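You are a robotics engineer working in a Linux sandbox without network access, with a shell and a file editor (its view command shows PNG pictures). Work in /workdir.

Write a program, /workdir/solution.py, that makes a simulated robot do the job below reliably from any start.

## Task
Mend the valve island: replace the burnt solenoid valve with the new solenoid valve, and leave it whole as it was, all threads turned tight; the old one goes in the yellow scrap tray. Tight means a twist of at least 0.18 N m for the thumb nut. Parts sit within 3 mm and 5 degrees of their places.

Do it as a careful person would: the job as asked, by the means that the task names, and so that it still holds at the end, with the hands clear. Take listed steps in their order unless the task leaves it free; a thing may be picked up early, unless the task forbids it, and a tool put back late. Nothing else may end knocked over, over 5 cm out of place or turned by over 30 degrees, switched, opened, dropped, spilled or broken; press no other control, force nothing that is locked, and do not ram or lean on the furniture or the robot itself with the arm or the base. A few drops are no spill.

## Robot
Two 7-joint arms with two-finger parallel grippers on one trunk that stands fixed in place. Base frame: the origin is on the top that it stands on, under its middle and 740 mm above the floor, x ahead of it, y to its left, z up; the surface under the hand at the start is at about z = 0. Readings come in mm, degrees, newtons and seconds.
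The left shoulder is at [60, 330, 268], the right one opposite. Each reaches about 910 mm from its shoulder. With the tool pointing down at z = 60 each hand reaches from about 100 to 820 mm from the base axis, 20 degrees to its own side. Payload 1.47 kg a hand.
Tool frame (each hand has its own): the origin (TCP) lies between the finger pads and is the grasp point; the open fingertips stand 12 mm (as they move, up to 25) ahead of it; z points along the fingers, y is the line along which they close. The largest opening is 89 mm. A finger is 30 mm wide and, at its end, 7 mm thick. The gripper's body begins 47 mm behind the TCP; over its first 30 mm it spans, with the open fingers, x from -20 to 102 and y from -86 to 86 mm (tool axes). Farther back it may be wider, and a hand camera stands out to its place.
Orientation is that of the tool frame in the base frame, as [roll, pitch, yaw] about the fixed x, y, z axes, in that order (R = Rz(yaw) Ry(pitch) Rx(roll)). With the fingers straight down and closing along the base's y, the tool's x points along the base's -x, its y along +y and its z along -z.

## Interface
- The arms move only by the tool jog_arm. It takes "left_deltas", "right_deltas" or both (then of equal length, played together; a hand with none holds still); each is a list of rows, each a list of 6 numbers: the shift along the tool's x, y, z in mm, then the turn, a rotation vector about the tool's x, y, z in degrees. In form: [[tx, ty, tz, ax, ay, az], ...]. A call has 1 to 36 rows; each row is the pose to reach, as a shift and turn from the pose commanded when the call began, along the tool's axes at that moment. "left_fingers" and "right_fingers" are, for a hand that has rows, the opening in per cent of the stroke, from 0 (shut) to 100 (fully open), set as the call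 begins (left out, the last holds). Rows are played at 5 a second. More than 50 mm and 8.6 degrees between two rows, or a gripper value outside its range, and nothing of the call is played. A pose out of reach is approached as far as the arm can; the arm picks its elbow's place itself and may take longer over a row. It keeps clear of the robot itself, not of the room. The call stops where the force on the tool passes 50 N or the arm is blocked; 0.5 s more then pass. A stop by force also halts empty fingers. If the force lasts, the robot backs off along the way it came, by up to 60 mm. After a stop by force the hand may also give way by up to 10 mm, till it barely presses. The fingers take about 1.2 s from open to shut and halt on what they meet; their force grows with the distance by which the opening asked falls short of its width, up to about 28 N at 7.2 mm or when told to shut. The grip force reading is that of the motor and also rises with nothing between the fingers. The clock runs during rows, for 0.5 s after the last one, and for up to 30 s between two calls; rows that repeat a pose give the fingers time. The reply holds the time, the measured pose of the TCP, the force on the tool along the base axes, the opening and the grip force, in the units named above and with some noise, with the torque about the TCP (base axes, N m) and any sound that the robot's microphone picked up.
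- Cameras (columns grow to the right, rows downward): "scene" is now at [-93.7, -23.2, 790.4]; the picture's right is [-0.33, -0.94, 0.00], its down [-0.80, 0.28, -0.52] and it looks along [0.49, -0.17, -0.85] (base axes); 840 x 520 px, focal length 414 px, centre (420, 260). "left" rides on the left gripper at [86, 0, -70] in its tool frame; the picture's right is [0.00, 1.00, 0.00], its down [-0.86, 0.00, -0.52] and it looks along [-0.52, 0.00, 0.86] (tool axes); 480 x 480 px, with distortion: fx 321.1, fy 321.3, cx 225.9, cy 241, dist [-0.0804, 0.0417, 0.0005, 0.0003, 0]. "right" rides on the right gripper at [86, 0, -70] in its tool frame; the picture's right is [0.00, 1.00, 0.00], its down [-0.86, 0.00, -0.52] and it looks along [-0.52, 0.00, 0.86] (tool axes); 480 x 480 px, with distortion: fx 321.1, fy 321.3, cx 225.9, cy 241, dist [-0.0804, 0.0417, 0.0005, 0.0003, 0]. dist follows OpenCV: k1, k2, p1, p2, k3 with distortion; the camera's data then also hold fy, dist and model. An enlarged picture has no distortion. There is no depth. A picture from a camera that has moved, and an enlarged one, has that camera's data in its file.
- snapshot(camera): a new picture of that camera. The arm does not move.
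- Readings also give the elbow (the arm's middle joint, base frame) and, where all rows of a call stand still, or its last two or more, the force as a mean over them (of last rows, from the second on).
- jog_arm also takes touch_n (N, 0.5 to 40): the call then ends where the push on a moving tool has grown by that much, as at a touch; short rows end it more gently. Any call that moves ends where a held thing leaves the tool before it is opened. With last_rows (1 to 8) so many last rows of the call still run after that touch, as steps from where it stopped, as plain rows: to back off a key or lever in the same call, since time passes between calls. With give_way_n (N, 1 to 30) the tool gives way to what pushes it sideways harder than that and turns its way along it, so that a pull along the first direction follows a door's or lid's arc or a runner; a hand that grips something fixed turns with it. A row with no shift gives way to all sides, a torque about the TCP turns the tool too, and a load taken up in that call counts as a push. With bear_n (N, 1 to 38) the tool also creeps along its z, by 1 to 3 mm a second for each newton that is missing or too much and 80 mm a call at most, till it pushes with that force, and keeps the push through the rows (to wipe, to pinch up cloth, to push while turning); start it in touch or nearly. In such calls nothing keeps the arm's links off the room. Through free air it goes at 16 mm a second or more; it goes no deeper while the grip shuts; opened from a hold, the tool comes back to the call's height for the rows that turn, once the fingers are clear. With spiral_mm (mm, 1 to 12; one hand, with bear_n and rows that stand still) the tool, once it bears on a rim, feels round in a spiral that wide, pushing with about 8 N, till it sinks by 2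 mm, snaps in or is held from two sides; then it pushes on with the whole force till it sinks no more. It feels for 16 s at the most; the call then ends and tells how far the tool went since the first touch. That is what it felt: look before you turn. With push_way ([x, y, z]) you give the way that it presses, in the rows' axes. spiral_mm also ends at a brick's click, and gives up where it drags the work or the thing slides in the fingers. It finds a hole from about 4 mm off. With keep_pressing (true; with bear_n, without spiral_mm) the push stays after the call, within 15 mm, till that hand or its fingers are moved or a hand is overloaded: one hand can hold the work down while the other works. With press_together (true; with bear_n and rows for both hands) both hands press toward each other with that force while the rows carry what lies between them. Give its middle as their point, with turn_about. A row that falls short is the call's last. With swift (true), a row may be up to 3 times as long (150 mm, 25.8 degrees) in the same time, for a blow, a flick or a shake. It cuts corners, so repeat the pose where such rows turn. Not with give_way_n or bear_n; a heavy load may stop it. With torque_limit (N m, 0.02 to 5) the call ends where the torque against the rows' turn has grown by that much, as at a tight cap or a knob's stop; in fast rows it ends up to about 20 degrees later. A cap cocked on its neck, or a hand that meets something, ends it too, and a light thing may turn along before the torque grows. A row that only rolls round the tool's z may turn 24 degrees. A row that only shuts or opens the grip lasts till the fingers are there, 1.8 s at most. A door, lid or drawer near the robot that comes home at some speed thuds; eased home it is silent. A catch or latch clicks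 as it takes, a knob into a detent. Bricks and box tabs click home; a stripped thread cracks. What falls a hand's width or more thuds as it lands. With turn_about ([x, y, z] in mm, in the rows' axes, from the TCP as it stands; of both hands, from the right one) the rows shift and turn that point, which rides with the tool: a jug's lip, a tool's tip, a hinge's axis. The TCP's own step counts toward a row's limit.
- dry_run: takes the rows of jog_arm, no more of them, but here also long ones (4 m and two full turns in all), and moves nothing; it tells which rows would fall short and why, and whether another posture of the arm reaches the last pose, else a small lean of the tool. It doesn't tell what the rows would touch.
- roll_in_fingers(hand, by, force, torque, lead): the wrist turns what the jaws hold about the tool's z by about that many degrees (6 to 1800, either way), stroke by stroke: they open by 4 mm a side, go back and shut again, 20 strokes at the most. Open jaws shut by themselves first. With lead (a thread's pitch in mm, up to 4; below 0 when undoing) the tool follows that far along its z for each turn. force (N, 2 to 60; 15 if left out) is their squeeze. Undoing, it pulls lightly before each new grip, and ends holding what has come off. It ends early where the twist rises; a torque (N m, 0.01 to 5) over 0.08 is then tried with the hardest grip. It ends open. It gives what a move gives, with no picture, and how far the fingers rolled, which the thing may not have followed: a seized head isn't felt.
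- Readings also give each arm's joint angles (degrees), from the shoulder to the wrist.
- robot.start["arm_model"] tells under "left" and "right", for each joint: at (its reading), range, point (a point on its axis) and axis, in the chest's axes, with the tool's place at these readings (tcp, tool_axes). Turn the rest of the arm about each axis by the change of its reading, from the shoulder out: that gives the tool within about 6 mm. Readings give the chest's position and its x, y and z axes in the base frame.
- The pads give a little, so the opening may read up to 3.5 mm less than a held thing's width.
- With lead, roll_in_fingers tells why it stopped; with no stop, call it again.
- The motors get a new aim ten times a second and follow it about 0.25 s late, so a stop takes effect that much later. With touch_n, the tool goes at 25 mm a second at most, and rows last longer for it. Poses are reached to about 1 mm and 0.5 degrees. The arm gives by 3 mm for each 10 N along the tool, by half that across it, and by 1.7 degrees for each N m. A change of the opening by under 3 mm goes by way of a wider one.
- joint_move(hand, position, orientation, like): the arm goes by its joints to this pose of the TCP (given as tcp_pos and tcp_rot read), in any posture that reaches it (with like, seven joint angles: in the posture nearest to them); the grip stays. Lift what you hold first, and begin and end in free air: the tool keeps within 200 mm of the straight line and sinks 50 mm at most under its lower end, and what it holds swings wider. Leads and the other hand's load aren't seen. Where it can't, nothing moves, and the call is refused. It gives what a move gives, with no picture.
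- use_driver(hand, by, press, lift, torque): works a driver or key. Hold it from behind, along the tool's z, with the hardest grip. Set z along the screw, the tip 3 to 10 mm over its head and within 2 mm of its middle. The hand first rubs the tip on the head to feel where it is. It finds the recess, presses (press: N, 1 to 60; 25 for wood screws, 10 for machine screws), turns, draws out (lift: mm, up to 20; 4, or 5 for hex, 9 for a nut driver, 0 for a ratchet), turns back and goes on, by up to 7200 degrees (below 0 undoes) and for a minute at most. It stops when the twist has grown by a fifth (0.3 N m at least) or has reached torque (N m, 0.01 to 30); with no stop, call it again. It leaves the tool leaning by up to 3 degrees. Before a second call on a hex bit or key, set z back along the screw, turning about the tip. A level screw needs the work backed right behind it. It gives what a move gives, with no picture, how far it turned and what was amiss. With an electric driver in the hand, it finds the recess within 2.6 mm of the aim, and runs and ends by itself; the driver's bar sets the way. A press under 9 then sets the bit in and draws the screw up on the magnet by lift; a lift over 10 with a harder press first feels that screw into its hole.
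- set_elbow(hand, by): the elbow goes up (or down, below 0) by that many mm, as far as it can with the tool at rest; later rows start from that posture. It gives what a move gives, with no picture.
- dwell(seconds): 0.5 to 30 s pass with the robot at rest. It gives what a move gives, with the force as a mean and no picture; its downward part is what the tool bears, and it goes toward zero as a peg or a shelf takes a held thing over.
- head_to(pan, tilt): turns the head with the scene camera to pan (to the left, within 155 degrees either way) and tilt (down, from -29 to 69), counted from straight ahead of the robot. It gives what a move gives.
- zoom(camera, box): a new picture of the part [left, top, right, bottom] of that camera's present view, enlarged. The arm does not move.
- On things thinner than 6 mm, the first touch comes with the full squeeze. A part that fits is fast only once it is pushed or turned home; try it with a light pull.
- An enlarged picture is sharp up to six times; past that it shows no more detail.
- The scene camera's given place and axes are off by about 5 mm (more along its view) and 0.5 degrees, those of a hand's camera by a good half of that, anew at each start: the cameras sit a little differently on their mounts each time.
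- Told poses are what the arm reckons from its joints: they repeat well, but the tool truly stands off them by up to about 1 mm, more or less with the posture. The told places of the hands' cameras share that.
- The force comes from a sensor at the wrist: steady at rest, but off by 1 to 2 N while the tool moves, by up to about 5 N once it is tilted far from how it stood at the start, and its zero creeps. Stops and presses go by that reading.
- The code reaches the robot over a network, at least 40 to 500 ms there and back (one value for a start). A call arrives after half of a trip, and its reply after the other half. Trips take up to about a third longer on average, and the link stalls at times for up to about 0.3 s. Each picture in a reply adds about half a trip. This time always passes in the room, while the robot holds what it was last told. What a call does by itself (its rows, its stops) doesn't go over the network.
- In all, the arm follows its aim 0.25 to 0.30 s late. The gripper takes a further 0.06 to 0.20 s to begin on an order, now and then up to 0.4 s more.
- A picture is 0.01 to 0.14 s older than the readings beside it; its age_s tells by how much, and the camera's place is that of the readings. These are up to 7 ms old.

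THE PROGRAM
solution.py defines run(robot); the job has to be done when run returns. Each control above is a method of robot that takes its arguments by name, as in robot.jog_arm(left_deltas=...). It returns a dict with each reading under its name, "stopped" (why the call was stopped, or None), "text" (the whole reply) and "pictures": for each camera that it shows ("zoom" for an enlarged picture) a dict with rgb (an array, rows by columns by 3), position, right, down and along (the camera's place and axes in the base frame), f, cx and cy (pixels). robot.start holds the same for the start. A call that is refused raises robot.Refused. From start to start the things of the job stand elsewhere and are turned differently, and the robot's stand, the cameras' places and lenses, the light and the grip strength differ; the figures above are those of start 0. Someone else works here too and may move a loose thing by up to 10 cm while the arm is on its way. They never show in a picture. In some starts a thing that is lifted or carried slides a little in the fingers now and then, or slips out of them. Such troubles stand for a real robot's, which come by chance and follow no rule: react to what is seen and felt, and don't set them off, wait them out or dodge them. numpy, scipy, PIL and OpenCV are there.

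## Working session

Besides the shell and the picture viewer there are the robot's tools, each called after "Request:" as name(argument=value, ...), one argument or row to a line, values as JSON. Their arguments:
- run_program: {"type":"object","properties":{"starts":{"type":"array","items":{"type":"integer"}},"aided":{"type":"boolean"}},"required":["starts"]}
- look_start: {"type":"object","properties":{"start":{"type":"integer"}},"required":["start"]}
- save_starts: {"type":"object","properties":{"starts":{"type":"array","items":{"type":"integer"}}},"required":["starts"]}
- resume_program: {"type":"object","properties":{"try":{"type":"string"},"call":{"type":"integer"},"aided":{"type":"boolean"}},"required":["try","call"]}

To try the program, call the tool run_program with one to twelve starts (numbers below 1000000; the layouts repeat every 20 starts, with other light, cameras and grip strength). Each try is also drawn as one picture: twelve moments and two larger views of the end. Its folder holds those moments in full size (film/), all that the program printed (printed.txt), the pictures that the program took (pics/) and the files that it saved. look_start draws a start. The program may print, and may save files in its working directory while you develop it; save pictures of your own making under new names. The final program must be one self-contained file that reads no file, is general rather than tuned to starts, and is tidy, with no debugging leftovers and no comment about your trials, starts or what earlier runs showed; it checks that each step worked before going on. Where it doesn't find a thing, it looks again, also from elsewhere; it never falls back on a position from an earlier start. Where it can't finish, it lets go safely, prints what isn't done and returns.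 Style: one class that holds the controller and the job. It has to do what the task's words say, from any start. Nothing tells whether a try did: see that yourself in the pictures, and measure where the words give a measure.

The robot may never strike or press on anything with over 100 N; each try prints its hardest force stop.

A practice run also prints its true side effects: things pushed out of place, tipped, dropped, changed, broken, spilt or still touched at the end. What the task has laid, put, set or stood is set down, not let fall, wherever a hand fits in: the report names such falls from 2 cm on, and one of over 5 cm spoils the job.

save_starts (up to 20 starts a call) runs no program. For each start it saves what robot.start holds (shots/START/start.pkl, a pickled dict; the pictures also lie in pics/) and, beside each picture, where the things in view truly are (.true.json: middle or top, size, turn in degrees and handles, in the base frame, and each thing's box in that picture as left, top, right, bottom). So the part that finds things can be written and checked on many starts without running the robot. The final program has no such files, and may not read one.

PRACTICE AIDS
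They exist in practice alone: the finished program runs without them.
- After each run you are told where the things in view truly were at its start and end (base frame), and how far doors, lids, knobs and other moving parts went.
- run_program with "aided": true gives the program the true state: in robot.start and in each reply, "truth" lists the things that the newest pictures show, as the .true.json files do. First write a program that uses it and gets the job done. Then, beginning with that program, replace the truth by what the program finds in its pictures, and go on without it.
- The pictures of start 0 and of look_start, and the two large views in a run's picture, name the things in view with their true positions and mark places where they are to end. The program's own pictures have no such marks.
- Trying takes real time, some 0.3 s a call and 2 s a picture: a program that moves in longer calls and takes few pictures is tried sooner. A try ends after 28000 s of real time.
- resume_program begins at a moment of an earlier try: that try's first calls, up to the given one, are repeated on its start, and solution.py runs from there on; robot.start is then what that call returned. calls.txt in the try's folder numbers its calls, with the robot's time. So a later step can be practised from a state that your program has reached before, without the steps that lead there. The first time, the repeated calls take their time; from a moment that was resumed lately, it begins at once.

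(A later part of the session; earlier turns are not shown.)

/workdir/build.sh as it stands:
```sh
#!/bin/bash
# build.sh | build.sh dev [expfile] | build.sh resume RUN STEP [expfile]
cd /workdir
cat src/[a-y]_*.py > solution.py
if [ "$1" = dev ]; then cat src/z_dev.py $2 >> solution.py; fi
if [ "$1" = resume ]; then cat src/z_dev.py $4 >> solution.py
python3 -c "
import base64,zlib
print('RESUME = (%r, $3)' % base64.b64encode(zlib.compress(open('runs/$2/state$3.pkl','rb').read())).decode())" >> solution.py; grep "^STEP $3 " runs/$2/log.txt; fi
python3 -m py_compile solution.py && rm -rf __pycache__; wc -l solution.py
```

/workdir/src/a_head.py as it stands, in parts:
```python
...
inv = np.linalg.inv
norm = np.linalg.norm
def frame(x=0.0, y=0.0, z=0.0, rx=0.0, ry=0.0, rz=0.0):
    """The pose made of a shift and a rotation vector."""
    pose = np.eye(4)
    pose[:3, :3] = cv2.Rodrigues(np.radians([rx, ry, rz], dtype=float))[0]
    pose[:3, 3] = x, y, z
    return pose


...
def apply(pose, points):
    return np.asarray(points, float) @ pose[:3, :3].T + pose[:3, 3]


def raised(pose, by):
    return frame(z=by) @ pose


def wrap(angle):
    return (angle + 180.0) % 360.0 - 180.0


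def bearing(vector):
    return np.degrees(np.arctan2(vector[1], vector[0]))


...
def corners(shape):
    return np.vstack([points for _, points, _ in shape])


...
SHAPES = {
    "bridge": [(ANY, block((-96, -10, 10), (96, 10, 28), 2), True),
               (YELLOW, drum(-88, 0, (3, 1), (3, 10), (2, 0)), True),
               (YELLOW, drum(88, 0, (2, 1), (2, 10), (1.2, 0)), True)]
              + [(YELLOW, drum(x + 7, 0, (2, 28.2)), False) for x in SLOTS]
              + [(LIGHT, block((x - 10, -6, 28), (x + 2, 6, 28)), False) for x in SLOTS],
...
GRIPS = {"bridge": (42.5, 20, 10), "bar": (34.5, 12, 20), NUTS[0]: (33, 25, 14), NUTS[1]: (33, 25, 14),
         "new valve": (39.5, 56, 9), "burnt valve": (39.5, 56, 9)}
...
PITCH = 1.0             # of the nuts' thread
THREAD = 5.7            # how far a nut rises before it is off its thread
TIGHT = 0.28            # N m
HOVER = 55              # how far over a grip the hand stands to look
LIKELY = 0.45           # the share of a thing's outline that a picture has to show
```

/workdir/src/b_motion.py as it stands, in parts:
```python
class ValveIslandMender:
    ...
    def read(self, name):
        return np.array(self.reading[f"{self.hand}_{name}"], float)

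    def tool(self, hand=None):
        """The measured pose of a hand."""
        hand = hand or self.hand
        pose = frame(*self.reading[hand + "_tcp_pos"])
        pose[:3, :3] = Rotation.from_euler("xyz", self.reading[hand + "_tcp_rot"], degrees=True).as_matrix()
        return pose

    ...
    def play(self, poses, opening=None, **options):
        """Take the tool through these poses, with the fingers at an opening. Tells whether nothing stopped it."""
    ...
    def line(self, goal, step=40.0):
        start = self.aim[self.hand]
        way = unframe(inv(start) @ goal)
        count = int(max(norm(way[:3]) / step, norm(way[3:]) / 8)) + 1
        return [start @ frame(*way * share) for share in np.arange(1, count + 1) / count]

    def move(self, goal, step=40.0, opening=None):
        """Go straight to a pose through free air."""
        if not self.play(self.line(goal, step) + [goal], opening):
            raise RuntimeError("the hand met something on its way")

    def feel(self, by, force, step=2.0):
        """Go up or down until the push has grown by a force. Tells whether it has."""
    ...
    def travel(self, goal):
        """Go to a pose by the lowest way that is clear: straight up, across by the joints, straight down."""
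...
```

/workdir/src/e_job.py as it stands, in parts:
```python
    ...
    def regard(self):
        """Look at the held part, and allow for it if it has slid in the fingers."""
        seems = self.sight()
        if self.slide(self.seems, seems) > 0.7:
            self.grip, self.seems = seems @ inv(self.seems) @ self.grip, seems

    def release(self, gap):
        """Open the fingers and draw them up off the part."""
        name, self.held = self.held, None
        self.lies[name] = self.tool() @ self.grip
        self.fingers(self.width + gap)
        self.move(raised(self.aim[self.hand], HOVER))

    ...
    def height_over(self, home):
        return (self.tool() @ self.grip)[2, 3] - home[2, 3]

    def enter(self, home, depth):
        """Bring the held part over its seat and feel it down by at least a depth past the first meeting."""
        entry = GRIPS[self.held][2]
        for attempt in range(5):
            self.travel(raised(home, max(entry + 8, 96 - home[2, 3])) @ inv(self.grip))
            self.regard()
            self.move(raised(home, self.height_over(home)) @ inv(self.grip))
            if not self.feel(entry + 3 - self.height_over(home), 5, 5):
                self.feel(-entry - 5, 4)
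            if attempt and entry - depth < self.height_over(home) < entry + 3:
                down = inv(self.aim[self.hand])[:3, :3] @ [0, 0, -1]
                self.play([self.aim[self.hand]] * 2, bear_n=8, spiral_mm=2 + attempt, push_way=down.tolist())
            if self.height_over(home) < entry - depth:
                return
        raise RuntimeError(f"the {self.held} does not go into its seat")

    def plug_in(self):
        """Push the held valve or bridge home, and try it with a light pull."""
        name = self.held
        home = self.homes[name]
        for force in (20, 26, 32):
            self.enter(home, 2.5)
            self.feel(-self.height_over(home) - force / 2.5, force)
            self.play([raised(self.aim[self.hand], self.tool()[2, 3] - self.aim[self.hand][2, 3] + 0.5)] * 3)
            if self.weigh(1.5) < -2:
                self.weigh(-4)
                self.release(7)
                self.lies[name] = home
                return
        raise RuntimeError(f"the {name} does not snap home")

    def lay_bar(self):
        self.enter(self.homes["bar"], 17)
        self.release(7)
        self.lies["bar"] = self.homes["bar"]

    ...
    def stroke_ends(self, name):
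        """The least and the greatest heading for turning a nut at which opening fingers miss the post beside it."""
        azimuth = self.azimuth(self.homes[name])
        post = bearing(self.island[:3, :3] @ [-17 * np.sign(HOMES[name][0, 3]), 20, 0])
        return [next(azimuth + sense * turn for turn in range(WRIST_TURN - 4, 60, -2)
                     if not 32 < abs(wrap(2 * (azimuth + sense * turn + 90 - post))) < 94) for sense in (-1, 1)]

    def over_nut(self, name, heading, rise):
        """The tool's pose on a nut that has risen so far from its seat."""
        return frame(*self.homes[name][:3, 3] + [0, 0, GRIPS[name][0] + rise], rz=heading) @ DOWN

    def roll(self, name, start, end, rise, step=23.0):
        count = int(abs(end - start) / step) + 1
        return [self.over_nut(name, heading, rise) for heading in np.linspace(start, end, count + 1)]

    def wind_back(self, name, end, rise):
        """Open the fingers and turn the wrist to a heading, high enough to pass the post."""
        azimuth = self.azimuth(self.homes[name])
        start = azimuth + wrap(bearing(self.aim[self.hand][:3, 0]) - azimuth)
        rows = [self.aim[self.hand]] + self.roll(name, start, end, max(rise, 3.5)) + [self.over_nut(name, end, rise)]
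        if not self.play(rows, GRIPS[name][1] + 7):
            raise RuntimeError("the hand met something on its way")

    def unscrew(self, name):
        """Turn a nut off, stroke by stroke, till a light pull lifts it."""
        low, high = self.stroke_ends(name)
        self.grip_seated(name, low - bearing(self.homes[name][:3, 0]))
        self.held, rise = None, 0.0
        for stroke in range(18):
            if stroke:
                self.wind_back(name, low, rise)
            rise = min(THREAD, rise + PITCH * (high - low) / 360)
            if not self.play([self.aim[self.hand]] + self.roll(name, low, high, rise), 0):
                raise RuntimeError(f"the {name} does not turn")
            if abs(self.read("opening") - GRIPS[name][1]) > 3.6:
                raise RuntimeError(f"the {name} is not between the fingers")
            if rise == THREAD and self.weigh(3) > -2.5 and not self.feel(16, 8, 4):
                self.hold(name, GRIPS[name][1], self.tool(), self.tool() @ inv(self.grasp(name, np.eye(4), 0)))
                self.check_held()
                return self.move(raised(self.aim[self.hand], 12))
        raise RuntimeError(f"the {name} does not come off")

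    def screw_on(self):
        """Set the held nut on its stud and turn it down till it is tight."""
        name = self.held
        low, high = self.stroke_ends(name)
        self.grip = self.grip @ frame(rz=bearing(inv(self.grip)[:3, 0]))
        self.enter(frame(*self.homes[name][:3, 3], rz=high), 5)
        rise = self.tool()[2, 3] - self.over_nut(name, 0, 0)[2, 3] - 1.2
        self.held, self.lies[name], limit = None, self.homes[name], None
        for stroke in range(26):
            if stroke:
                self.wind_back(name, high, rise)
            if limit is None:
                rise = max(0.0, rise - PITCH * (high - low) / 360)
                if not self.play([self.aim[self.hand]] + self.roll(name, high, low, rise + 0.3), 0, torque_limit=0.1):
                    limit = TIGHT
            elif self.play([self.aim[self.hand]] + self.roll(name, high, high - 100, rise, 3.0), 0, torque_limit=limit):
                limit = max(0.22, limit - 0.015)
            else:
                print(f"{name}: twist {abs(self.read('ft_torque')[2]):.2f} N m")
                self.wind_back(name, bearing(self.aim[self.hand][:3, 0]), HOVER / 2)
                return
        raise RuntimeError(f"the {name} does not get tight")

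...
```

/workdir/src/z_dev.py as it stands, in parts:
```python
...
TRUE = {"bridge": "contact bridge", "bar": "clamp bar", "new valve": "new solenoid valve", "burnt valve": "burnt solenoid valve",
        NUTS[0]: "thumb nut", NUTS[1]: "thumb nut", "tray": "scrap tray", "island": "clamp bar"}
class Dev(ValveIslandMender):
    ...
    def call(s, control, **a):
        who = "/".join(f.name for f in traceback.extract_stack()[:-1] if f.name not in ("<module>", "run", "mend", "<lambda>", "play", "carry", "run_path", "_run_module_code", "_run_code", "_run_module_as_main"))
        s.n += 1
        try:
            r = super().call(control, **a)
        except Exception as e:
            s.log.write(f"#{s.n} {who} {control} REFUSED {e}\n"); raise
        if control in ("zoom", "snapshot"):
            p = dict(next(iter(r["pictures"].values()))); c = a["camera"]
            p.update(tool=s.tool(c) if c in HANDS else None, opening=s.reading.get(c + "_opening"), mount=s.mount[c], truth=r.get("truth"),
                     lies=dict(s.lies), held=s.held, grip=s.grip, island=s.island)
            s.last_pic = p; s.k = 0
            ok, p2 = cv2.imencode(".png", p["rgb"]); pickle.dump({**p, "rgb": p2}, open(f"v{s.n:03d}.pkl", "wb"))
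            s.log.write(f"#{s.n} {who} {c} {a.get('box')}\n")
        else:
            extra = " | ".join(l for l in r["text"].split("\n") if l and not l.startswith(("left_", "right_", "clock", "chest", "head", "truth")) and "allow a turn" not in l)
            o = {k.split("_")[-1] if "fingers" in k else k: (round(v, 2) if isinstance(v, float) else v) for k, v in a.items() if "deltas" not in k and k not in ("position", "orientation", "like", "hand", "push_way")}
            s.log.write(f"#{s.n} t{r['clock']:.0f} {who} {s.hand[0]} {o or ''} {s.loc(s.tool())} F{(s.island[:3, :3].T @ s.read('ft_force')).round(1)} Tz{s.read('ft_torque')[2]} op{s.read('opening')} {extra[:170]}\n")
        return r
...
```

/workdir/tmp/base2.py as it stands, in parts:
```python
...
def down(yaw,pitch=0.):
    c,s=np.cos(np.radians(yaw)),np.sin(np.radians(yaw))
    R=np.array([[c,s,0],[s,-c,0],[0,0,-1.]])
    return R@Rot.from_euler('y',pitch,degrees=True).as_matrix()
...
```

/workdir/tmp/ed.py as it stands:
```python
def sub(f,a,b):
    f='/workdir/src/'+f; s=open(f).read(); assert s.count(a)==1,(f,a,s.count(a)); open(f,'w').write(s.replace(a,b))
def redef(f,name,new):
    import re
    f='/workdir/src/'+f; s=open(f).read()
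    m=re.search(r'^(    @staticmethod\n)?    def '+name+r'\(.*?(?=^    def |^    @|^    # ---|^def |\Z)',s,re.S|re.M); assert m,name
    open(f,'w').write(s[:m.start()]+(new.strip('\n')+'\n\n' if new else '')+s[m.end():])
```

```bash
cd /workdir && python3 - <<'EOF'
exec(open('tmp/ed.py').read())
sub('a_head.py','''TIGHT = 0.28            # N m
''','''TIGHT, FIRM = 0.25, 0.42    # the twists (N m) that a nut has to withstand, and that it is given at most
''')
redef('e_job.py','screw_on','''
    def twist(self, name, start, end, rise, step, limit):
        """Take a fresh grip on a nut and turn it down. Tells whether the twist rose to the limit."""
        self.wind_back(name, start, rise)
        sink = 1.5 if rise >= THREAD else PITCH * (start - end) / 360
        rows = [self.aim[self.hand]] + self.roll(name, start, end, max(rise - sink, -0.5), step)
        stopped = not self.play(rows, 0, torque_limit=limit)
        if abs(self.read("opening") - GRIPS[name][1]) > 3.6:
            raise RuntimeError(f"the {name} is not between the fingers")
        return stopped

    def screw_on(self):
        """Set the held nut on its stud and turn it down till it is tight."""
        name, home = self.held, self.homes[self.held]
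        low, high = self.stroke_ends(name)
        self.enter(frame(*home[:3, 3], rz=high - bearing(inv(self.grip)[:3, 0])), 5)
        self.held, self.lies[name], rise = None, home, THREAD
        for _ in range(16):
            stopped = self.twist(name, high, low, rise, 23, 0.1)
            rise = max(0.0, rise - PITCH * (high - self.heading(name)) / 360)
            if stopped and self.twist(name, high, high - 60, rise, 3, TIGHT):
                self.twist(name, high, high - 60, rise, 3, FIRM)
                return self.wind_back(name, self.heading(name), HOVER / 2)
        raise RuntimeError(f"the {name} does not get tight")
''')
redef('e_job.py','wind_back','''
    def heading(self, name):
        azimuth = self.azimuth(self.homes[name])
        return azimuth + wrap(bearing(self.aim[self.hand][:3, 0]) - azimuth)

    def wind_back(self, name, end, rise):
        """Open the fingers and turn the wrist to a heading, high enough to pass the post."""
        rows = self.roll(name, self.heading(name), end, max(rise, 3.5)) + [self.over_nut(name, end, rise)]
        if not self.play([self.aim[self.hand]] + rows, GRIPS[name][1] + 7):
            raise RuntimeError("the hand met something on its way")
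''')
redef('e_job.py','plug_in','''
    def plug_in(self):
        """Push the held valve or bridge home, and try it with a light pull."""
        name, home = self.held, self.homes[self.held]
        for force in (20, 26, 32):
            slack = self.enter(home, 2.5)
            self.feel(-self.height_over(home) - force / 2.5, force)
            seated = raised(self.aim[self.hand], self.tool()[2, 3] - self.aim[self.hand][2, 3])
            if self.height_over(home) < 2 and any(self.weigh(raised(seated, by)) < slack - 3 for by in (1.2, 2.1, 3)):
                self.weigh(raised(seated, -2))
                self.release(7)
                self.lies[name] = home
                return
        raise RuntimeError(f"the {name} does not snap home")
''')
redef('b_motion.py','weigh','''
    def weigh(self, pose):
        """Go to a pose close by, and tell the upward force on the tool at rest there."""
        self.play(self.line(pose, 2.0) + [pose] * 3)
        return self.read("ft_force")[2]
''')
sub('e_job.py','''        """Bring the held part over its seat and feel it down by at least a depth past the first meeting."""
''','''        """Feel the held part into its seat, by a depth past the first meeting. Tells the force while it hung free."""
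''')
sub('e_job.py','''            self.move(raised(home, self.height_over(home)) @ inv(self.grip))
''','''            self.move(raised(home, self.height_over(home)) @ inv(self.grip))
            slack = self.read("ft_force")[2]
''')
sub('e_job.py','''            if self.height_over(home) < entry - depth:
                return
''','''            if self.height_over(home) < entry - depth:
                return slack
''')
sub('e_job.py','''            if rise == THREAD and self.weigh(3) > -2.5 and not self.feel(16, 8, 4):
''','''            if rise == THREAD and self.weigh(raised(self.aim[self.hand], 3)) > slack - 3 and not self.feel(16, 8, 4):
''')
sub('e_job.py','''        self.held, rise = None, 0.0
        for stroke in range(18):
            if stroke:
                self.wind_back(name, low, rise)
''','''        self.held, rise = None, 0.0
        for _ in range(18):
            self.wind_back(name, low, rise)
            slack = self.read("ft_force")[2]
''')
s=open('src/z_dev.py').read()
s=s.replace('''"_run_module_as_main")''','''"_run_module_as_main", "go")''')
s=s.replace('''who = "/".join(f.name for f in traceback.extract_stack()[:-1] if''','''who = "/".join(dict.fromkeys(f.name for f in traceback.extract_stack()[:-1] if''').replace('''"go"))''','''"go", "<genexpr>")))''')
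s=s.replace('''            o = {k.split''','''            extra = __import__("re").sub(r"stopped in row (\\d+) \\([a-z]+ hand\\): the (force|torque)[^|]*", r"STOP\\1 \\2 ", extra)
            tr = [t for t in r.get("truth") or [] if t["name"] == TRUE.get(s.held)]
            if tr and s.held:
                c = corners(SHAPES[s.held]); mid = apply(s.tool() @ s.grip, (c.min(0) + c.max(0)) / 2)
                t = min(tr, key=lambda t: norm(t["centre"] - mid)); extra = f"held{(s.tool()[:3, :3].T @ (t['centre'] - mid)).round(0)} tilt{t['tilt']} " + extra
            if "twist" in who and "torque_limit" in a:
                extra += " yaw " + str([t["yaw"] for t in r.get("truth") or [] if t["name"] == "thumb nut" and norm(t["centre"][:2] - s.tool()[:2, 3]) < 20]) + f" grip {s.read('grip_force')}"
            o = {k.split''')
open('src/z_dev.py','w').write(s)
EOF
./build.sh dev
```

```text
1204 solution.py
```

Request:
run_program(
  starts=[1,4,8,11],
  aided=true,
)

```text
start 1: the program ran to its end; ended at 625 s after 286 calls; force stops 0; side effects: none; picture: runs/019_start1/film.png
truly, at the start (base frame, mm): clamp bar middle [345.0, -178.0, 69.0], turned -45.0 degrees; solenoid valve middle [308.0, -125.0, 50.0], turned -45.0 degrees; solenoid valve middle [331.0, -147.0, 50.0], turned -45.0 degrees; solenoid valve middle [354.0, -170.0, 50.0], turned -45.0 degrees; new solenoid valve middle [267.0, 17.0, 25.0], turned -132.0 degrees; solenoid valve middle [399.0, -215.0, 50.0], turned -45.0 degrees; thumb nut middle [266.0, -99.0, 72.0], turned -45.0 degrees; thumb nut middle [424.0, -257.0, 72.0], turned -45.0 degrees; contact bridge middle [366.0, -158.0, 78.0], turned -45.0 degrees; burnt solenoid valve middle [376.0, -192.0,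 50.0], turned -45.0 degrees; yellow scrap tray top [573.0, -375.0, 4.0], turned -45.0 degrees; leaflet middle [488.0, 59.0, 133.0], turned -40.0 degrees; scrap tray middle [573.0, -375.0, 15.0], turned -45.0 degrees; valve holder middle [170.0, 28.0, 8.0], turned -45.0 degrees
truly, at the end (base frame, mm): clamp bar middle [345.0, -178.0, 69.0], turned -45.0 degrees; solenoid valve middle [308.0, -125.0, 50.0], turned -45.0 degrees; solenoid valve middle [331.0, -147.0, 50.0], turned -45.0 degrees; solenoid valve middle [354.0, -170.0, 50.0], turned -45.0 degrees; new solenoid valve middle [376.0, -192.0, 50.0], turned -45.0 degrees; solenoid valve middle [399.0, -215.0, 50.0], turned -45.0 degrees; thumb nut middle [266.0, -99.0, 72.0], turned -55.0 degrees; thumb nut middle [424.0, -257.0, 72.0], turned 36.0 degrees; contact bridge middle [366.0, -158.0, 78.0], turned -45.0 degrees; burnt solenoid valve middle [574.0, -375.0, 29.0], turned 135.0 degrees; yellow scrap tray top [573.0, -375.0, 4.0], turned -45.0 degrees; leaflet middle [488.0, 59.0, 133.0], turned -40.0 degrees; valve holder middle [170.0, 28.0, 8.0], turned -45.0 degrees; scrap tray middle [573.0, -375.0, 15.0], turned -45.0 degrees
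Done: look round
Done: take the contact bridge off
Done: take the nut at A off
Done: take the nut at E off
Done: take the clamp bar off
Done: find the burnt valve
Done: put the burnt valve in the tray
Done: plug the new valve in
Done: lay the clamp bar on
Done: tighten the nut at A
Done: tighten the nut at E
Done: plug the contact bridge on

start 4: the program ran to its end; ended at 629 s after 289 calls; force stops 0; side effects: none; picture: runs/019_start4/film.png
truly, at the start (base frame, mm): clamp bar middle [345.0, -178.0, 69.0], turned -45.0 degrees; solenoid valve middle [308.0, -124.0, 50.0], turned -45.0 degrees; solenoid valve middle [331.0, -147.0, 50.0], turned -45.0 degrees; solenoid valve middle [354.0, -170.0, 50.0], turned -45.0 degrees; new solenoid valve middle [221.0, 115.0, 25.0], turned -151.0 degrees; solenoid valve middle [399.0, -215.0, 50.0], turned -45.0 degrees; thumb nut middle [266.0, -99.0, 72.0], turned -45.0 degrees; thumb nut middle [424.0, -257.0, 72.0], turned -45.0 degrees; contact bridge middle [366.0, -158.0, 78.0], turned -45.0 degrees; burnt solenoid valve middle [376.0, -192.0, 50.0], turned -45.0 degrees; yellow scrap tray top [573.0, -375.0, 4.0], turned -45.0 degrees; leaflet middle [498.0, 44.0, 133.0], turned -46.0 degrees; scrap tray middle [573.0, -375.0, 15.0], turned -45.0 degrees; valve holder middle [170.0, 28.0, 8.0], turned -45.0 degrees
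truly, at the end (base frame, mm): clamp bar middle [345.0, -178.0, 69.0], turned -45.0 degrees; solenoid valve middle [308.0, -124.0, 50.0], turned -45.0 degrees; solenoid valve middle [331.0, -147.0, 50.0], turned -45.0 degrees; solenoid valve middle [354.0, -170.0, 50.0], turned -45.0 degrees; new solenoid valve middle [376.0, -192.0, 50.0], turned -45.0 degrees; solenoid valve middle [399.0, -215.0, 50.0], turned -45.0 degrees; thumb nut middle [266.0, -99.0, 72.0], turned -54.0 degrees; thumb nut middle [424.0, -257.0, 72.0], turned 37.0 degrees; contact bridge middle [366.0, -158.0, 78.0], turned -45.0 degrees; burnt solenoid valve middle [574.0, -375.0, 29.0], turned 135.0 degrees; yellow scrap tray top [573.0, -375.0, 4.0], turned -45.0 degrees; leaflet middle [498.0, 44.0, 133.0], turned -46.0 degrees; valve holder middle [170.0, 28.0, 8.0], turned -45.0 degrees; scrap tray middle [573.0, -375.0, 15.0], turned -45.0 degrees
Done: look round
Done: take the contact bridge off
Done: take the nut at A off
Done: take the nut at E off
Done: take the clamp bar off
Done: find the burnt valve
Done: put the burnt valve in the tray
Done: plug the new valve in
Done: lay the clamp bar on
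Done: tighten the nut at A
Done: tighten the nut at E
Done: plug the contact bridge on

start 8: the program ran to its end; ended at 643 s after 292 calls; force stops 0; side effects: none; picture: runs/019_start8/film.png
truly, at the start (base frame, mm): clamp bar middle [274.0, -108.0, 69.0], turned -45.0 degrees; solenoid valve middle [238.0, -54.0, 50.0], turned -45.0 degrees; solenoid valve middle [260.0, -76.0, 50.0], turned -45.0 degrees; solenoid valve middle [283.0, -99.0, 50.0], turned -45.0 degrees; new solenoid valve middle [222.0, 107.0, 25.0], turned 153.0 degrees; solenoid valve middle [328.0, -144.0, 50.0], turned -45.0 degrees; thumb nut middle [195.0, -28.0, 72.0], turned -45.0 degrees; thumb nut middle [354.0, -187.0, 72.0], turned -45.0 degrees; contact bridge middle [295.0, -87.0, 78.0], turned -45.0 degrees; burnt solenoid valve middle [305.0, -122.0, 50.0], turned -45.0 degrees; yellow scrap tray top [502.0, -304.0, 4.0], turned -45.0 degrees; leaflet middle [523.0, 9.0, 133.0], turned -49.0 degrees; scrap tray middle [502.0, -304.0, 15.0], turned -45.0 degrees
truly, at the end (base frame, mm): clamp bar middle [275.0, -108.0, 69.0], turned -45.0 degrees; solenoid valve middle [238.0, -54.0, 50.0], turned -45.0 degrees; solenoid valve middle [260.0, -76.0, 50.0], turned -45.0 degrees; solenoid valve middle [283.0, -99.0, 50.0], turned -45.0 degrees; new solenoid valve middle [306.0, -122.0, 50.0], turned -45.0 degrees; solenoid valve middle [328.0, -144.0, 50.0], turned -45.0 degrees; thumb nut middle [195.0, -28.0, 72.0], turned -51.0 degrees; thumb nut middle [354.0, -187.0, 72.0], turned -62.0 degrees; contact bridge middle [295.0, -87.0, 78.0], turned -45.0 degrees; burnt solenoid valve middle [502.0, -304.0, 29.0], turned 136.0 degrees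; yellow scrap tray top [502.0, -304.0, 4.0], turned -45.0 degrees; leaflet middle [523.0, 9.0, 133.0], turned -49.0 degrees; valve holder middle [99.0, 99.0, 8.0], turned -45.0 degrees; scrap tray middle [502.0, -304.0, 15.0], turned -45.0 degrees
Done: look round
Done: take the contact bridge off
Done: take the nut at A off
Done: take the nut at E off
Done: take the clamp bar off
Done: find the burnt valve
Done: put the burnt valve in the tray
Done: plug the new valve in
Done: lay the clamp bar on
Done: tighten the nut at A
Done: tighten the nut at E
Done: plug the contact bridge on

start 11: the program ran to its end; ended at 659 s after 275 calls; force stops 0; side effects: none; picture: runs/019_start11/film.png
truly, at the start (base frame, mm): clamp bar middle [274.0, -108.0, 69.0], turned -45.0 degrees; solenoid valve middle [238.0, -54.0, 50.0], turned -45.0 degrees; solenoid valve middle [260.0, -76.0, 50.0], turned -45.0 degrees; solenoid valve middle [283.0, -99.0, 50.0], turned -45.0 degrees; new solenoid valve middle [212.0, 98.0, 25.0], turned 29.0 degrees; solenoid valve middle [328.0, -144.0, 50.0], turned -45.0 degrees; thumb nut middle [195.0, -28.0, 72.0], turned -45.0 degrees; thumb nut middle [354.0, -187.0, 72.0], turned -45.0 degrees; contact bridge middle [295.0, -87.0, 78.0], turned -45.0 degrees; burnt solenoid valve middle [305.0, -122.0, 50.0], turned -45.0 degrees; yellow scrap tray top [502.0, -304.0, 4.0], turned -45.0 degrees; leaflet middle [492.0, 54.0, 133.0], turned -43.0 degrees; scrap tray middle [502.0, -304.0, 15.0], turned -45.0 degrees; valve holder middle [99.0, 99.0, 8.0], turned -45.0 degrees
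truly, at the end (base frame, mm): clamp bar middle [275.0, -108.0, 69.0], turned -45.0 degrees; solenoid valve middle [238.0, -54.0, 50.0], turned -45.0 degrees; solenoid valve middle [260.0, -76.0, 50.0], turned -45.0 degrees; solenoid valve middle [283.0, -99.0, 50.0], turned -45.0 degrees; new solenoid valve middle [306.0, -122.0, 50.0], turned -45.0 degrees; solenoid valve middle [328.0, -144.0, 50.0], turned -45.0 degrees; thumb nut middle [195.0, -28.0, 72.0], turned -75.0 degrees; thumb nut middle [354.0, -187.0, 72.0], turned -71.0 degrees; contact bridge middle [295.0, -87.0, 78.0], turned -45.0 degrees; burnt solenoid valve middle [501.0, -304.0, 29.0], turned 135.0 degrees; yellow scrap tray top [502.0, -304.0, 4.0], turned -45.0 degrees; leaflet middle [492.0, 54.0, 133.0], turned -43.0 degrees; valve holder middle [99.0, 99.0, 8.0], turned -45.0 degrees; scrap tray middle [502.0, -304.0, 15.0], turned -45.0 degrees
Done: look round
Done: take the contact bridge off
Done: take the nut at A off
Done: take the nut at E off
Done: take the clamp bar off
Done: find the burnt valve
Done: put the burnt valve in the tray
Done: plug the new valve in
Done: lay the clamp bar on
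Done: tighten the nut at A
Done: tighten the nut at E
Done: plug the contact bridge on
```

```bash
cd /workdir; cat > tmp/sum.sh <<'EOF'
#!/bin/bash
# short digest of runs
for R in "$@"; do echo "== $R $(grep -v '^Done' $R/printed.txt | tr '\n' ';' | cut -c1-400)"
grep -E "SLID|spiral|REFUSED|thud|crack|slipped|out of reach|left the tool|/search|limit': 0.(25|42)" $R/log.txt | sed -E "s/\{'torque_limit': ([0-9.]+), 'fingers': 0\}.*(Tz[^ ]*) (op[^ ]*)/\1 \2/; s/ t[0-9]+ / /" | cut -c1-${W:-170} | awk '/search/{n++; if(n>3) next} {print}'
grep -oE "held\[[^]]*\] tilt[0-9]+" $R/log.txt | tr -d '[].' | sed 's/held//; s/tilt//' | awk '{for(i=1;i<=4;i++){a=$i<0?-$i:$i; if(a>m[i])m[i]=a}} END{print "   max held err",m[1],m[2],m[3],"tilt",m[4]}'
done
EOF
chmod +x tmp/sum.sh; tmp/sum.sh runs/019_*
```

```text
== runs/019_start1 
     regard burnt valve SLID [ 0.18  0.    0.08  0.    1.2  -0.  ]
#164 plug_in/enter r {'bear_n': 8, 'spiral_mm': 3} [32.1 12.  65.8] h180.0 t0.1 F[-0.3  0.6  0. ] Tz-0.05 op56.0 held[ 0. -0. -0.] tilt0 the right tool went since the fir
#220 screw_on/twist r 0.25 Tz-0.06 STOP13 torque  yaw [-45.0] grip 27.7
#222 screw_on/twist r 0.42 Tz-0.07 STOP17 torque  yaw [-55.0] grip 28.0
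#257 screw_on/twist r 0.25 Tz-0.2 STOP11 torque  yaw [40.0] grip 28.2
#259 screw_on/twist r 0.42 Tz-0.02 STOP12 torque  yaw [36.0] grip 27.6
   max held err 1 1 1 tilt 1
== runs/019_start11 
#207 screw_on/twist r 0.25 Tz-0.18 STOP11 torque  yaw [-67.0] grip 27.6
#209 screw_on/twist r 0.42 Tz-0.08 STOP14 torque  yaw [-75.0] grip 28.0
#244 screw_on/twist r 0.25 Tz-0.12 STOP11 torque  yaw [-62.0] grip 27.5
#246 screw_on/twist r 0.42 Tz-0.08 STOP14 torque  yaw [-71.0] grip 28.0
#267 plug_in/enter r {'bear_n': 8, 'spiral_mm': 3} [ -0.4  27.9 107.3] h-179.6 t1.5 F[ 0.3 -1.   0.7] Tz0.09 op20.0 held[-0.  1. -0.] tilt2 the right tool went since the 
   max held err 2 1 1 tilt 2
== runs/019_start4 
     regard burnt valve SLID [ 1.54  0.   -0.87  0.    0.15  0.  ]
#166 plug_in/enter r {'bear_n': 8, 'spiral_mm': 3} [32.9 12.6 65.2] h-0.5 t0.6 F[1.4 0.6 0.4] Tz0.19 op55.9 held[-1.  1. -1.] tilt0 the right tool went since the first to
#221 screw_on/twist r 0.25 Tz-0.2 STOP13 torque  yaw [-45.0] grip 28.2
#223 screw_on/twist r 0.42 Tz-0.11 STOP16 torque  yaw [-54.0] grip 28.4
#258 screw_on/twist r 0.25 Tz0.03 STOP9 torque  yaw [46.0] grip 28.3
#260 screw_on/twist r 0.42 Tz-0.11 STOP12 torque  yaw [37.0] grip 27.8
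#281 plug_in/enter r {'bear_n': 8, 'spiral_mm': 3} [ -0.7  28.3 109.6] h0.8 t1.3 F[-0.7  0.4 -0.1] Tz-0.54 op20.4 held[-0.  1.  1.] tilt2 the right tool went since the fi
   max held err 2 1 1 tilt 2
== runs/019_start8 
#161 plug_in/enter r {'bear_n': 8, 'spiral_mm': 3} [32.3 11.7 68. ] h0.8 t0.6 F[-0.2  0.4  0.4] Tz-0.26 op56.0 held[-1. -1.  0.] tilt2 the right tool went since the first
#193 pick/search/viewpoints/travel/swing r  [-169.3  -32.   226.8] h122.4 t9.9 F[-0.5  0.6  0. ] Tz0.02 op38.7 
#194 pick/search/recognise/look right [0, 0, 480, 480]
#195 pick/search/recognise/look right [230, 36, 356, 163]
#226 screw_on/twist r 0.25 Tz0.0 STOP5 torque  yaw [-43.0] grip 27.9
#228 screw_on/twist r 0.42 Tz0.0 STOP6 torque  yaw [-51.0] grip 28.5
#261 screw_on/twist r 0.25 Tz-0.02 STOP7 torque  yaw [-52.0] grip 27.8
#263 screw_on/twist r 0.42 Tz-0.03 STOP11 torque  yaw [-62.0] grip 28.4
#284 plug_in/enter r {'bear_n': 8, 'spiral_mm': 3} [ -0.3  28.9 107.2] h179.8 t0.2 F[-0.4  0.2  0.1] Tz0.07 op19.8 held[-1.  0. -0.] tilt0 the right tool went since the f
   max held err 1 1 1 tilt 2
```

```bash
cd /workdir && cat > tmp/l.sh <<'EOF'
#!/bin/bash
# l.sh RUN from to
awk -v a=$2 -v b=$3 '/^#/{n=substr($1,2)+0} n>=a && n<=b' runs/$1/log.txt | grep -v wind_back | sed -E 's/ t[0-9]+ / /; s/\[ +/[/g; s/  +/ /g' | cut -c1-${W:-190}
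EOF
chmod +x tmp/l.sh; tmp/l.sh 019_start1 146 170; tmp/l.sh 019_start4 268 288
```

```text
#146 pick/look right [115, 145, 334, 364]
 flat new valve 0.91 d[-0.3 -0.6 0. 0. 0. 0.6] at [-192.9 83.5 0. ] h-87.1 t0.0 err[0.6 0.5 -0.4]
#147 pick/close_on/move r {'fingers': 78.44} [-192.7 83.2 94.5] h93.0 t0.3 F[-0.1 -0.1 -0.3] Tz0.01 op69.1 
#148 pick/close_on/feel r {'touch_n': 6} [-193.4 83.8 39.7] h93.0 t0.3 F[0.1 0.1 -0.4] Tz0.0 op69.1 
#149 pick/close_on/fingers r {'fingers': 0} [-193.3 83.6 39.4] h93.0 t0.2 F[0.2 -0.1 0. ] Tz0.01 op56.0 
#150 pick/close_on/hold/sight/look right [95, 214, 360, 479]
 free new valve 0.66 d[-0.5 0. 0.2 -0. -0.2 0. ] at [-193.2 84. 0.2] h-87.0 t0.3 err[0.2 1. -0.2]
 free new valve 0.66 d[-0.6 0. 0.3 -0. -0.3 0. ] at [-193.2 84.1 0.3] h-87.0 t0.4 err[0.2 1.2 -0.1]
 hold new valve grip[-0.13 0. 39.4 ] slide 0.27
#151 pick/move r [-192.9 83.1 64.1] h93.0 t0.2 F[-0.1 0. -0.8] Tz0.01 op56.0 held[0. -1. 0.] tilt0 
#152 plug_in/enter/travel/move r [-193.4 83.2 134.8] h93.0 t0.2 F[-0.1 -0.1 -1.2] Tz0.0 op56.0 held[-0. -0. -0.] tilt0 
#153 plug_in/enter/travel/swing r [31.9 11.6 135.5] h179.8 t0.1 F[-0.3 -0.1 -1. ] Tz0.0 op56.0 held[-0. -0. -0.] tilt0 
#154 plug_in/enter/regard/sight/look right [95, 214, 360, 479]
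 free new valve 0.71 d[-0. 0. 0.1 -0. -0.7 0. ] at [32.1 11.7 96.2] h-0.2 t0.8 err[-0.4 0.1 -0.2]
 free new valve 0.71 d[-0. 0. 0.2 -0. -0.9 0. ] at [32.1 11.7 96.3] h-0.2 t1.0 err[-0.5 0.1 -0.1]
 regard new valve still
#155 plug_in/enter/move r [31.6 11.9 135.5] h179.8 t0.1 F[-0. -0.1 -1. ] Tz0.01 op56.0 held[0. 0. -0.] tilt0 
#156 plug_in/enter/feel r {'touch_n': 5} [31.9 11.9 76.4] h179.8 t0.1 F[-0.4 0.2 -0.9] Tz0.01 op56.0 held[-0. -0. -0.] tilt0 
#157 plug_in/enter/feel r {'touch_n': 4} [32. 12.2 71.4] h179.8 t0.1 F[0.1 0.3 -1.7] Tz0.04 op56.0 held[1. 0. -0.] tilt0 STOP5 force 
#158 plug_in/enter/travel/move r [31.7 11.6 135.8] h179.8 t0.1 F[-0.1 0.2 -1.2] Tz0.01 op56.0 held[-0. 0. -0.] tilt0 
#159 plug_in/enter/travel/swing r [31.6 11.6 135.8] h179.8 t0.1 F[-0.1 0.1 -1. ] Tz0.01 op56.0 held[-0. -0. -0.] tilt0 
#160 plug_in/enter/regard/sight/look right [95, 214, 360, 479]
 free new valve 0.73 d[-0. 0. 0.1 -0. -0.7 0. ] at [31.8 11.7 96.5] h-0.2 t0.8 err[-0.7 0.1 0.1]
 free new valve 0.71 d[-0. 0. 0.2 -0. -0.9 0. ] at [31.8 11.7 96.6] h-0.2 t1.0 err[-0.8 0.1 0.2]
 regard new valve still
#161 plug_in/enter/move r [31.6 11.6 135.8] h179.8 t0.1 F[0. 0.1 -1. ] Tz0.01 op56.0 held[-0. -0. -0.] tilt0 
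#162 plug_in/enter/feel r {'touch_n': 5} [31.9 11.9 76.1] h179.8 t0.1 F[-0.1 0. -1. ] Tz0.01 op56.0 held[1. 0. 0.] tilt0 
#163 plug_in/enter/feel r {'touch_n': 4} [32.2 12.5 72.2] h179.8 t0.1 F[-0.1 -0.1 0.2] Tz0.04 op56.0 held[1. -0. 0.] tilt0 STOP5 force 
#164 plug_in/enter r {'bear_n': 8, 'spiral_mm': 3} [32.1 12. 65.8] h180.0 t0.1 F[-0.3 0.6 0. ] Tz-0.05 op56.0 held[0. -0. -0.] tilt0 the right tool went since the first touch: [-0.3, -0.4, -
#165 plug_in/feel r {'touch_n': 20} [32. 12.1 64.6] h180.0 t0.2 F[-0.4 -0.4 0.7] Tz-0.04 op56.0 held[1. 0. -0.] tilt0 STOP6 force 
#166 plug_in/weigh r [32. 12.1 64.6] h180.0 t0.2 F[0. 0.8 -3.4] Tz-0.04 op56.0 held[1. 0. -0.] tilt0 
#167 plug_in/weigh r [32. 12.1 64.6] h180.0 t0.2 F[0.1 1.3 -6.6] Tz-0.04 op56.0 held[1. 0. -0.] tilt0 
#168 plug_in/weigh r [32. 12.1 64.6] h180.0 t0.2 F[-1.5 -3.5 4.1] Tz-0.03 op56.0 held[1. 0. -0.] tilt0 
#169 plug_in/release/fingers r {'fingers': 70.67} [32. 12.1 64.6] h180.0 t0.2 F[-0.1 0.1 -0.2] Tz0.01 op63.2 
#170 plug_in/release/move r [31.9 12.6 117.4] h180.0 t0.2 F[-0.3 0.1 -0.3] Tz0.01 op63.2 
STEP 8 after call 170
 grasp bar ('right', 0, 0, 12, True)
#268 pick/move r [1. -80.5 67.6] h0.4 t0.1 F[0.1 0.1 -0.7] Tz-0.02 op19.9 held[-1. 0. 1.] tilt1 
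#269 plug_in/enter/travel/move r [0.7 -80.6 134.7] h0.4 t0.1 F[0.2 0.4 -0.7] Tz-0.01 op19.9 held[-0. 0. 1.] tilt1 
#270 plug_in/enter/travel/swing r [0. 28.8 138. ] h-0.1 t0.1 F[0.4 0.2 -0.8] Tz-0.01 op19.9 held[-2. 0. 1.] tilt1 
#271 plug_in/enter/regard/sight/look right [0, 0, 480, 480]
 free bridge 0.92 d[-0.1 -0. -0.6 0. -0.3 -0. ] at [0.1 28.9 95.3] h-0.1 t0.3 err[1.5 0.1 0.4]
 free bridge 0.92 d[-0.1 -0. -0.6 0. -0.3 -0. ] at [0.1 28.9 95.3] h-0.1 t0.3 err[1.5 0.1 0.4]
 regard bridge still
#272 plug_in/enter/move r [-0. 28.9 137.7] h-0.1 t0.1 F[0.1 0.4 -0.7] Tz-0.01 op19.9 held[-2. 0. 1.] tilt1 
#273 plug_in/enter/feel r {'touch_n': 5} [-0. 28.9 119.5] h-0.1 t0.1 F[0.1 0.2 -0.8] Tz-0.01 op19.9 held[-1. 1. 0.] tilt1 
#274 plug_in/enter/feel r {'touch_n': 4} [0.2 29.1 114.1] h0.0 t0.1 F[0.5 0.6 -1.2] Tz0.03 op19.9 held[-1. 1. 1.] tilt1 STOP5 force 
#275 plug_in/enter/travel/move r [0. 28.9 135.9] h-0.1 t0.1 F[0.4 0.4 -0.9] Tz-0.01 op19.9 held[-0. 0. 1.] tilt1 
#276 plug_in/enter/travel/swing r [0. 28.9 138.4] h-0.1 t0.1 F[0.3 0.3 -0.9] Tz0.0 op19.9 held[-1. 1. 0.] tilt1 
#277 plug_in/enter/regard/sight/look right [0, 0, 480, 480]
 free bridge 0.93 d[-0.1 -0. -0.6 0. -0.2 -0. ] at [0.1 29. 95.7] h-0.1 t0.3 err[0.8 1. -0.2]
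 free bridge 0.93 d[-0.1 -0. -0.6 0. -0.2 -0. ] at [0.1 29. 95.7] h-0.1 t0.3 err[0.7 1. -0.2]
 regard bridge still
#278 plug_in/enter/move r [0. 28.8 138.3] h-0.1 t0.1 F[0.2 0.1 -0.7] Tz0.0 op19.9 held[-1. 1. 0.] tilt1 
#279 plug_in/enter/feel r {'touch_n': 5} [0. 28.9 118.9] h-0.1 t0.1 F[0. 0.1 -0.7] Tz0.0 op19.9 held[-1. 1. 1.] tilt1 
#280 plug_in/enter/feel r {'touch_n': 4} [0.2 28.9 113.9] h-0.1 t0.1 F[0.5 0.2 -0.8] Tz0.02 op19.9 held[-0. 0. 1.] tilt1 STOP5 force 
#281 plug_in/enter r {'bear_n': 8, 'spiral_mm': 3} [-0.7 28.3 109.6] h0.8 t1.3 F[-0.7 0.4 -0.1] Tz-0.54 op20.4 held[-0. 1. 1.] tilt2 the right tool went since the first touch: [-1.3, 0.1, -2
#282 plug_in/feel r {'touch_n': 20} [-0.5 28.7 106.8] h0.4 t1.1 F[-0.3 0.3 0.2] Tz-0.18 op20.4 held[-0. 0. 1.] tilt1 heard: snap | STOP7 force 
#283 plug_in/weigh r [-0.5 28.7 106.8] h0.3 t1.1 F[0. 1. -2.9] Tz-0.23 op19.9 held[-0. 0. 1.] tilt1 
#284 plug_in/weigh r [-0.4 28.6 106.9] h0.2 t1.1 F[-0.3 1.4 -5.6] Tz-0.13 op19.9 held[-0. 0. 1.] tilt1 
#285 plug_in/weigh r [-0.4 28.8 107. ] h0.2 t1.1 F[-1. -3.3 2.8] Tz-0.5 op19.9 held[-0. 0. 1.] tilt1 
#286 plug_in/release/fingers r {'fingers': 30.67} [-0.4 28.8 106.9] h0.2 t1.1 F[0.3 0.3 0. ] Tz0.0 op27.1 
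#287 plug_in/release/move r [-0.2 28.5 159.7] h0.7 t1.1 F[0. 0. 0.] Tz0.0 op27.1 
#288 let_go/fingers r {'fingers': 39.67} [-0.2 28.6 159.8] h0.7 t1.1 F[0.2 0.1 0.1] Tz-0.01 op35.3 
```

```bash
cd /workdir && python3 - <<'EOF'
exec(open('tmp/ed.py').read())
redef('e_job.py','enter','''
    def enter(self, home, rest, force):
        """Feel the held part into its seat and push it down to a height. Tells the force while it hung free."""
        entry = GRIPS[self.held][2]
        for attempt in range(5):
            self.travel(raised(home, max(entry + 8, 96 - home[2, 3])) @ inv(self.grip))
            self.regard()
            self.move(raised(home, self.height_over(home)) @ inv(self.grip))
            slack = self.read("ft_force")[2]
            if self.feel(entry + 3 - self.height_over(home), 5, 5):
                continue
            self.feel(-entry - 5, 4)
            if attempt and self.height_over(home) > entry - 4:
                down = inv(self.aim[self.hand])[:3, :3] @ [0, 0, -1]
                self.play([self.aim[self.hand]] * 2, bear_n=8, spiral_mm=2 + attempt, push_way=down.tolist())
            self.feel(rest - self.height_over(home) - force / 2.5, force)
            if self.height_over(home) < rest + 2:
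                return slack
        raise RuntimeError(f"the {self.held} does not go into its seat")
''')
sub('e_job.py','''            slack = self.enter(home, 2.5)
            self.feel(-self.height_over(home) - force / 2.5, force)
''','''            slack = self.enter(home, 0, force)
''')
sub('e_job.py','''if self.height_over(home) < 2 and any(''','''if any(''')
sub('e_job.py','''self.enter(self.homes["bar"], 17)''','''self.enter(self.homes["bar"], 0, 6)''')
sub('e_job.py','''bearing(inv(self.grip)[:3, 0])), 5)''','''bearing(inv(self.grip)[:3, 0])), THREAD, 6)''')
EOF
tmp/l.sh 019_start8 190 203; grep -A3 -E "^#(7[0-9]) .*set_down" runs/019_start8/log.txt | grep -E "release" | cut -c1-120
```

```text
#190 pick/close_on/move r [-191.2 1.8 87.8] h172.7 t0.0 F[-0.4 0.5 0.1] Tz0.0 op38.7 
 grasp nut at A ('right', 0, 0, 25, True)
#191 pick/travel/swing r [-191.4 1.9 87.7] h172.7 t0.0 F[-0.3 0.4 0.1] Tz0.01 op38.7 
#192 pick/look right [150, 164, 295, 309]
 flat nut at A 0.02 d[-0.9 -0.2 0. 0. 0. -0.1] at [-189.8 1.7 0. ] h172.5 t0.0 err[-26. -68.3 -0.5]
#193 pick/search/viewpoints/travel/swing r [-169.3 -32. 226.8] h122.4 t9.9 F[-0.5 0.6 0. ] Tz0.02 op38.7 
#194 pick/search/recognise/look right [0, 0, 480, 480]
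#195 pick/search/recognise/look right [230, 36, 356, 163]
 flat nut at A 0.85 d[-0.1 -0.2 0. 0. 0. 5.6] at [-163.4 69.4 -0. ] h66.7 t0.0 err[0.5 -0.6 -0.5]
 flat nut at A 0.84 d[0.2 0.3 0. 0. 0. 6.1] at [-163.4 69.4 0. ] h-156.8 t0.0 err[0.5 -0.6 -0.5]
 flat nut at A 0.85 d[-0.4 0. 0. 0. 0. 5.1] at [-163.4 69.4 0. ] h82.2 t0.0 err[0.5 -0.6 -0.5]
 flat nut at A 0.84 d[0.2 -0.4 0. 0. 0. 6.1] at [-163.4 69.4 0. ] h-36.8 t0.0 err[0.5 -0.6 -0.5]
 flat nut at A 0.85 d[0. -0.4 0. 0. 0. -6.9] at [-163.3 69.4 0. ] h-23.8 t0.0 err[0.6 -0.6 -0.5]
 grasp nut at A ('right', 90, 0, 25, True)
#196 pick/travel/swing r [-163.5 69.5 87.1] h156.7 t0.2 F[-0. 0.3 0.4] Tz0.02 op38.7 
#197 pick/look right [150, 163, 295, 308]
 flat nut at A 0.89 d[0.2 1.2 0. 0. 0. 1.8] at [-164.4 70. -0. ] h68.5 t0.0 err[-0.5 0. -0.5]
#198 pick/close_on/move r {'fingers': 44.0} [-164.4 69.9 87.9] h158.4 t0.2 F[-0.2 0.8 0.2] Tz0.01 op38.7 
#199 pick/close_on/feel r {'touch_n': 6} [-164.6 70.3 32.9] h158.4 t0.2 F[-0.4 0.5 0.4] Tz0.01 op38.7 
#200 pick/close_on/fingers r {'fingers': 0} [-164.6 70.3 33.1] h158.4 t0.2 F[-0.4 0.6 0.5] Tz0.01 op25.9 
#201 pick/close_on/hold/sight/look right [149, 236, 296, 383]
 free nut at A 0.81 d[-0. -0.3 -0.7 -1.5 0. 0. ] at [-164.1 70.2 -0.7] h68.4 t1.5 err[-0.4 0.2 -1.2]
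 free nut at A 0.82 d[0. -1.1 -1.2 -3. 0. 0. ] at [-163.3 69.9 -1.2] h68.4 t3.0 err[0.2 0. -1.7]
 hold nut at A grip[-0.21 0. 33.1 ] slide 0.42
#202 pick/move r [-164.2 69.5 58. ] h158.4 t0.2 F[-0.2 0.6 -0.3] Tz0.01 op25.9 held[0. 0. 0.] tilt0 
#203 screw_on/enter/travel/move r [-164.3 70. 114.9] h158.4 t0.2 F[-0.3 0.3 -0.4] Tz0.01 op25.9 held[-0. 0. 0.] tilt0 
#72 t142 put_aside/set_down/release/fingers r {'fingers': 41.78} [-190.4    1.7   33.1] h180.0 t0.1 F[-0.3  0.6  0. ] Tz
#73 t144 put_aside/set_down/release/move r  [-190.2    1.3   88.2] h180.0 t0.1 F[-0.4  0.6  0.2] Tz0.01 op37.1 
```

View /workdir/runs/019_start8/film.png

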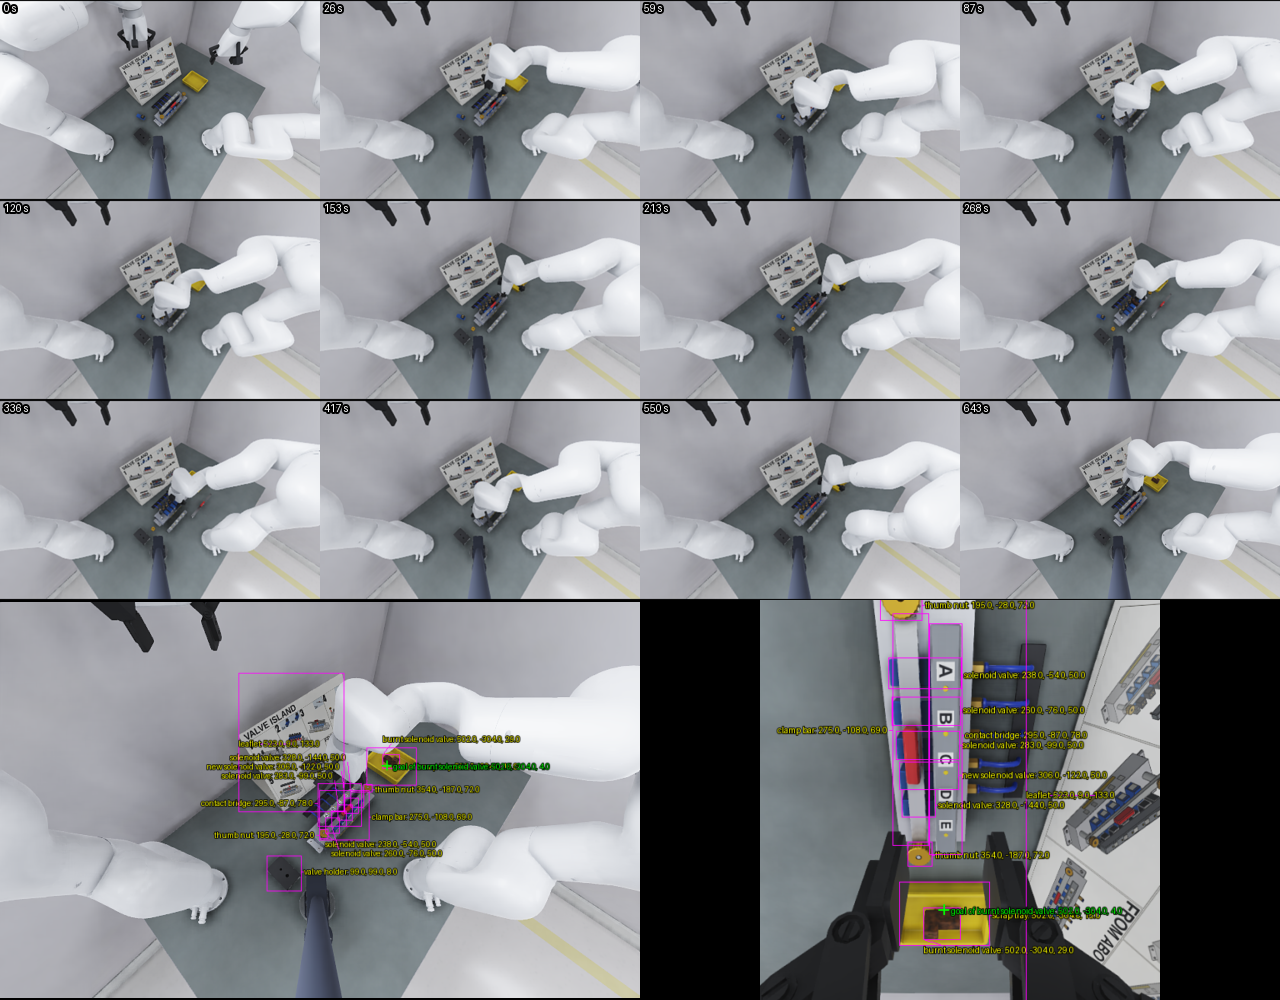

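```bash
cd /workdir && ./build.sh dev
```

```text
1205 solution.py
```

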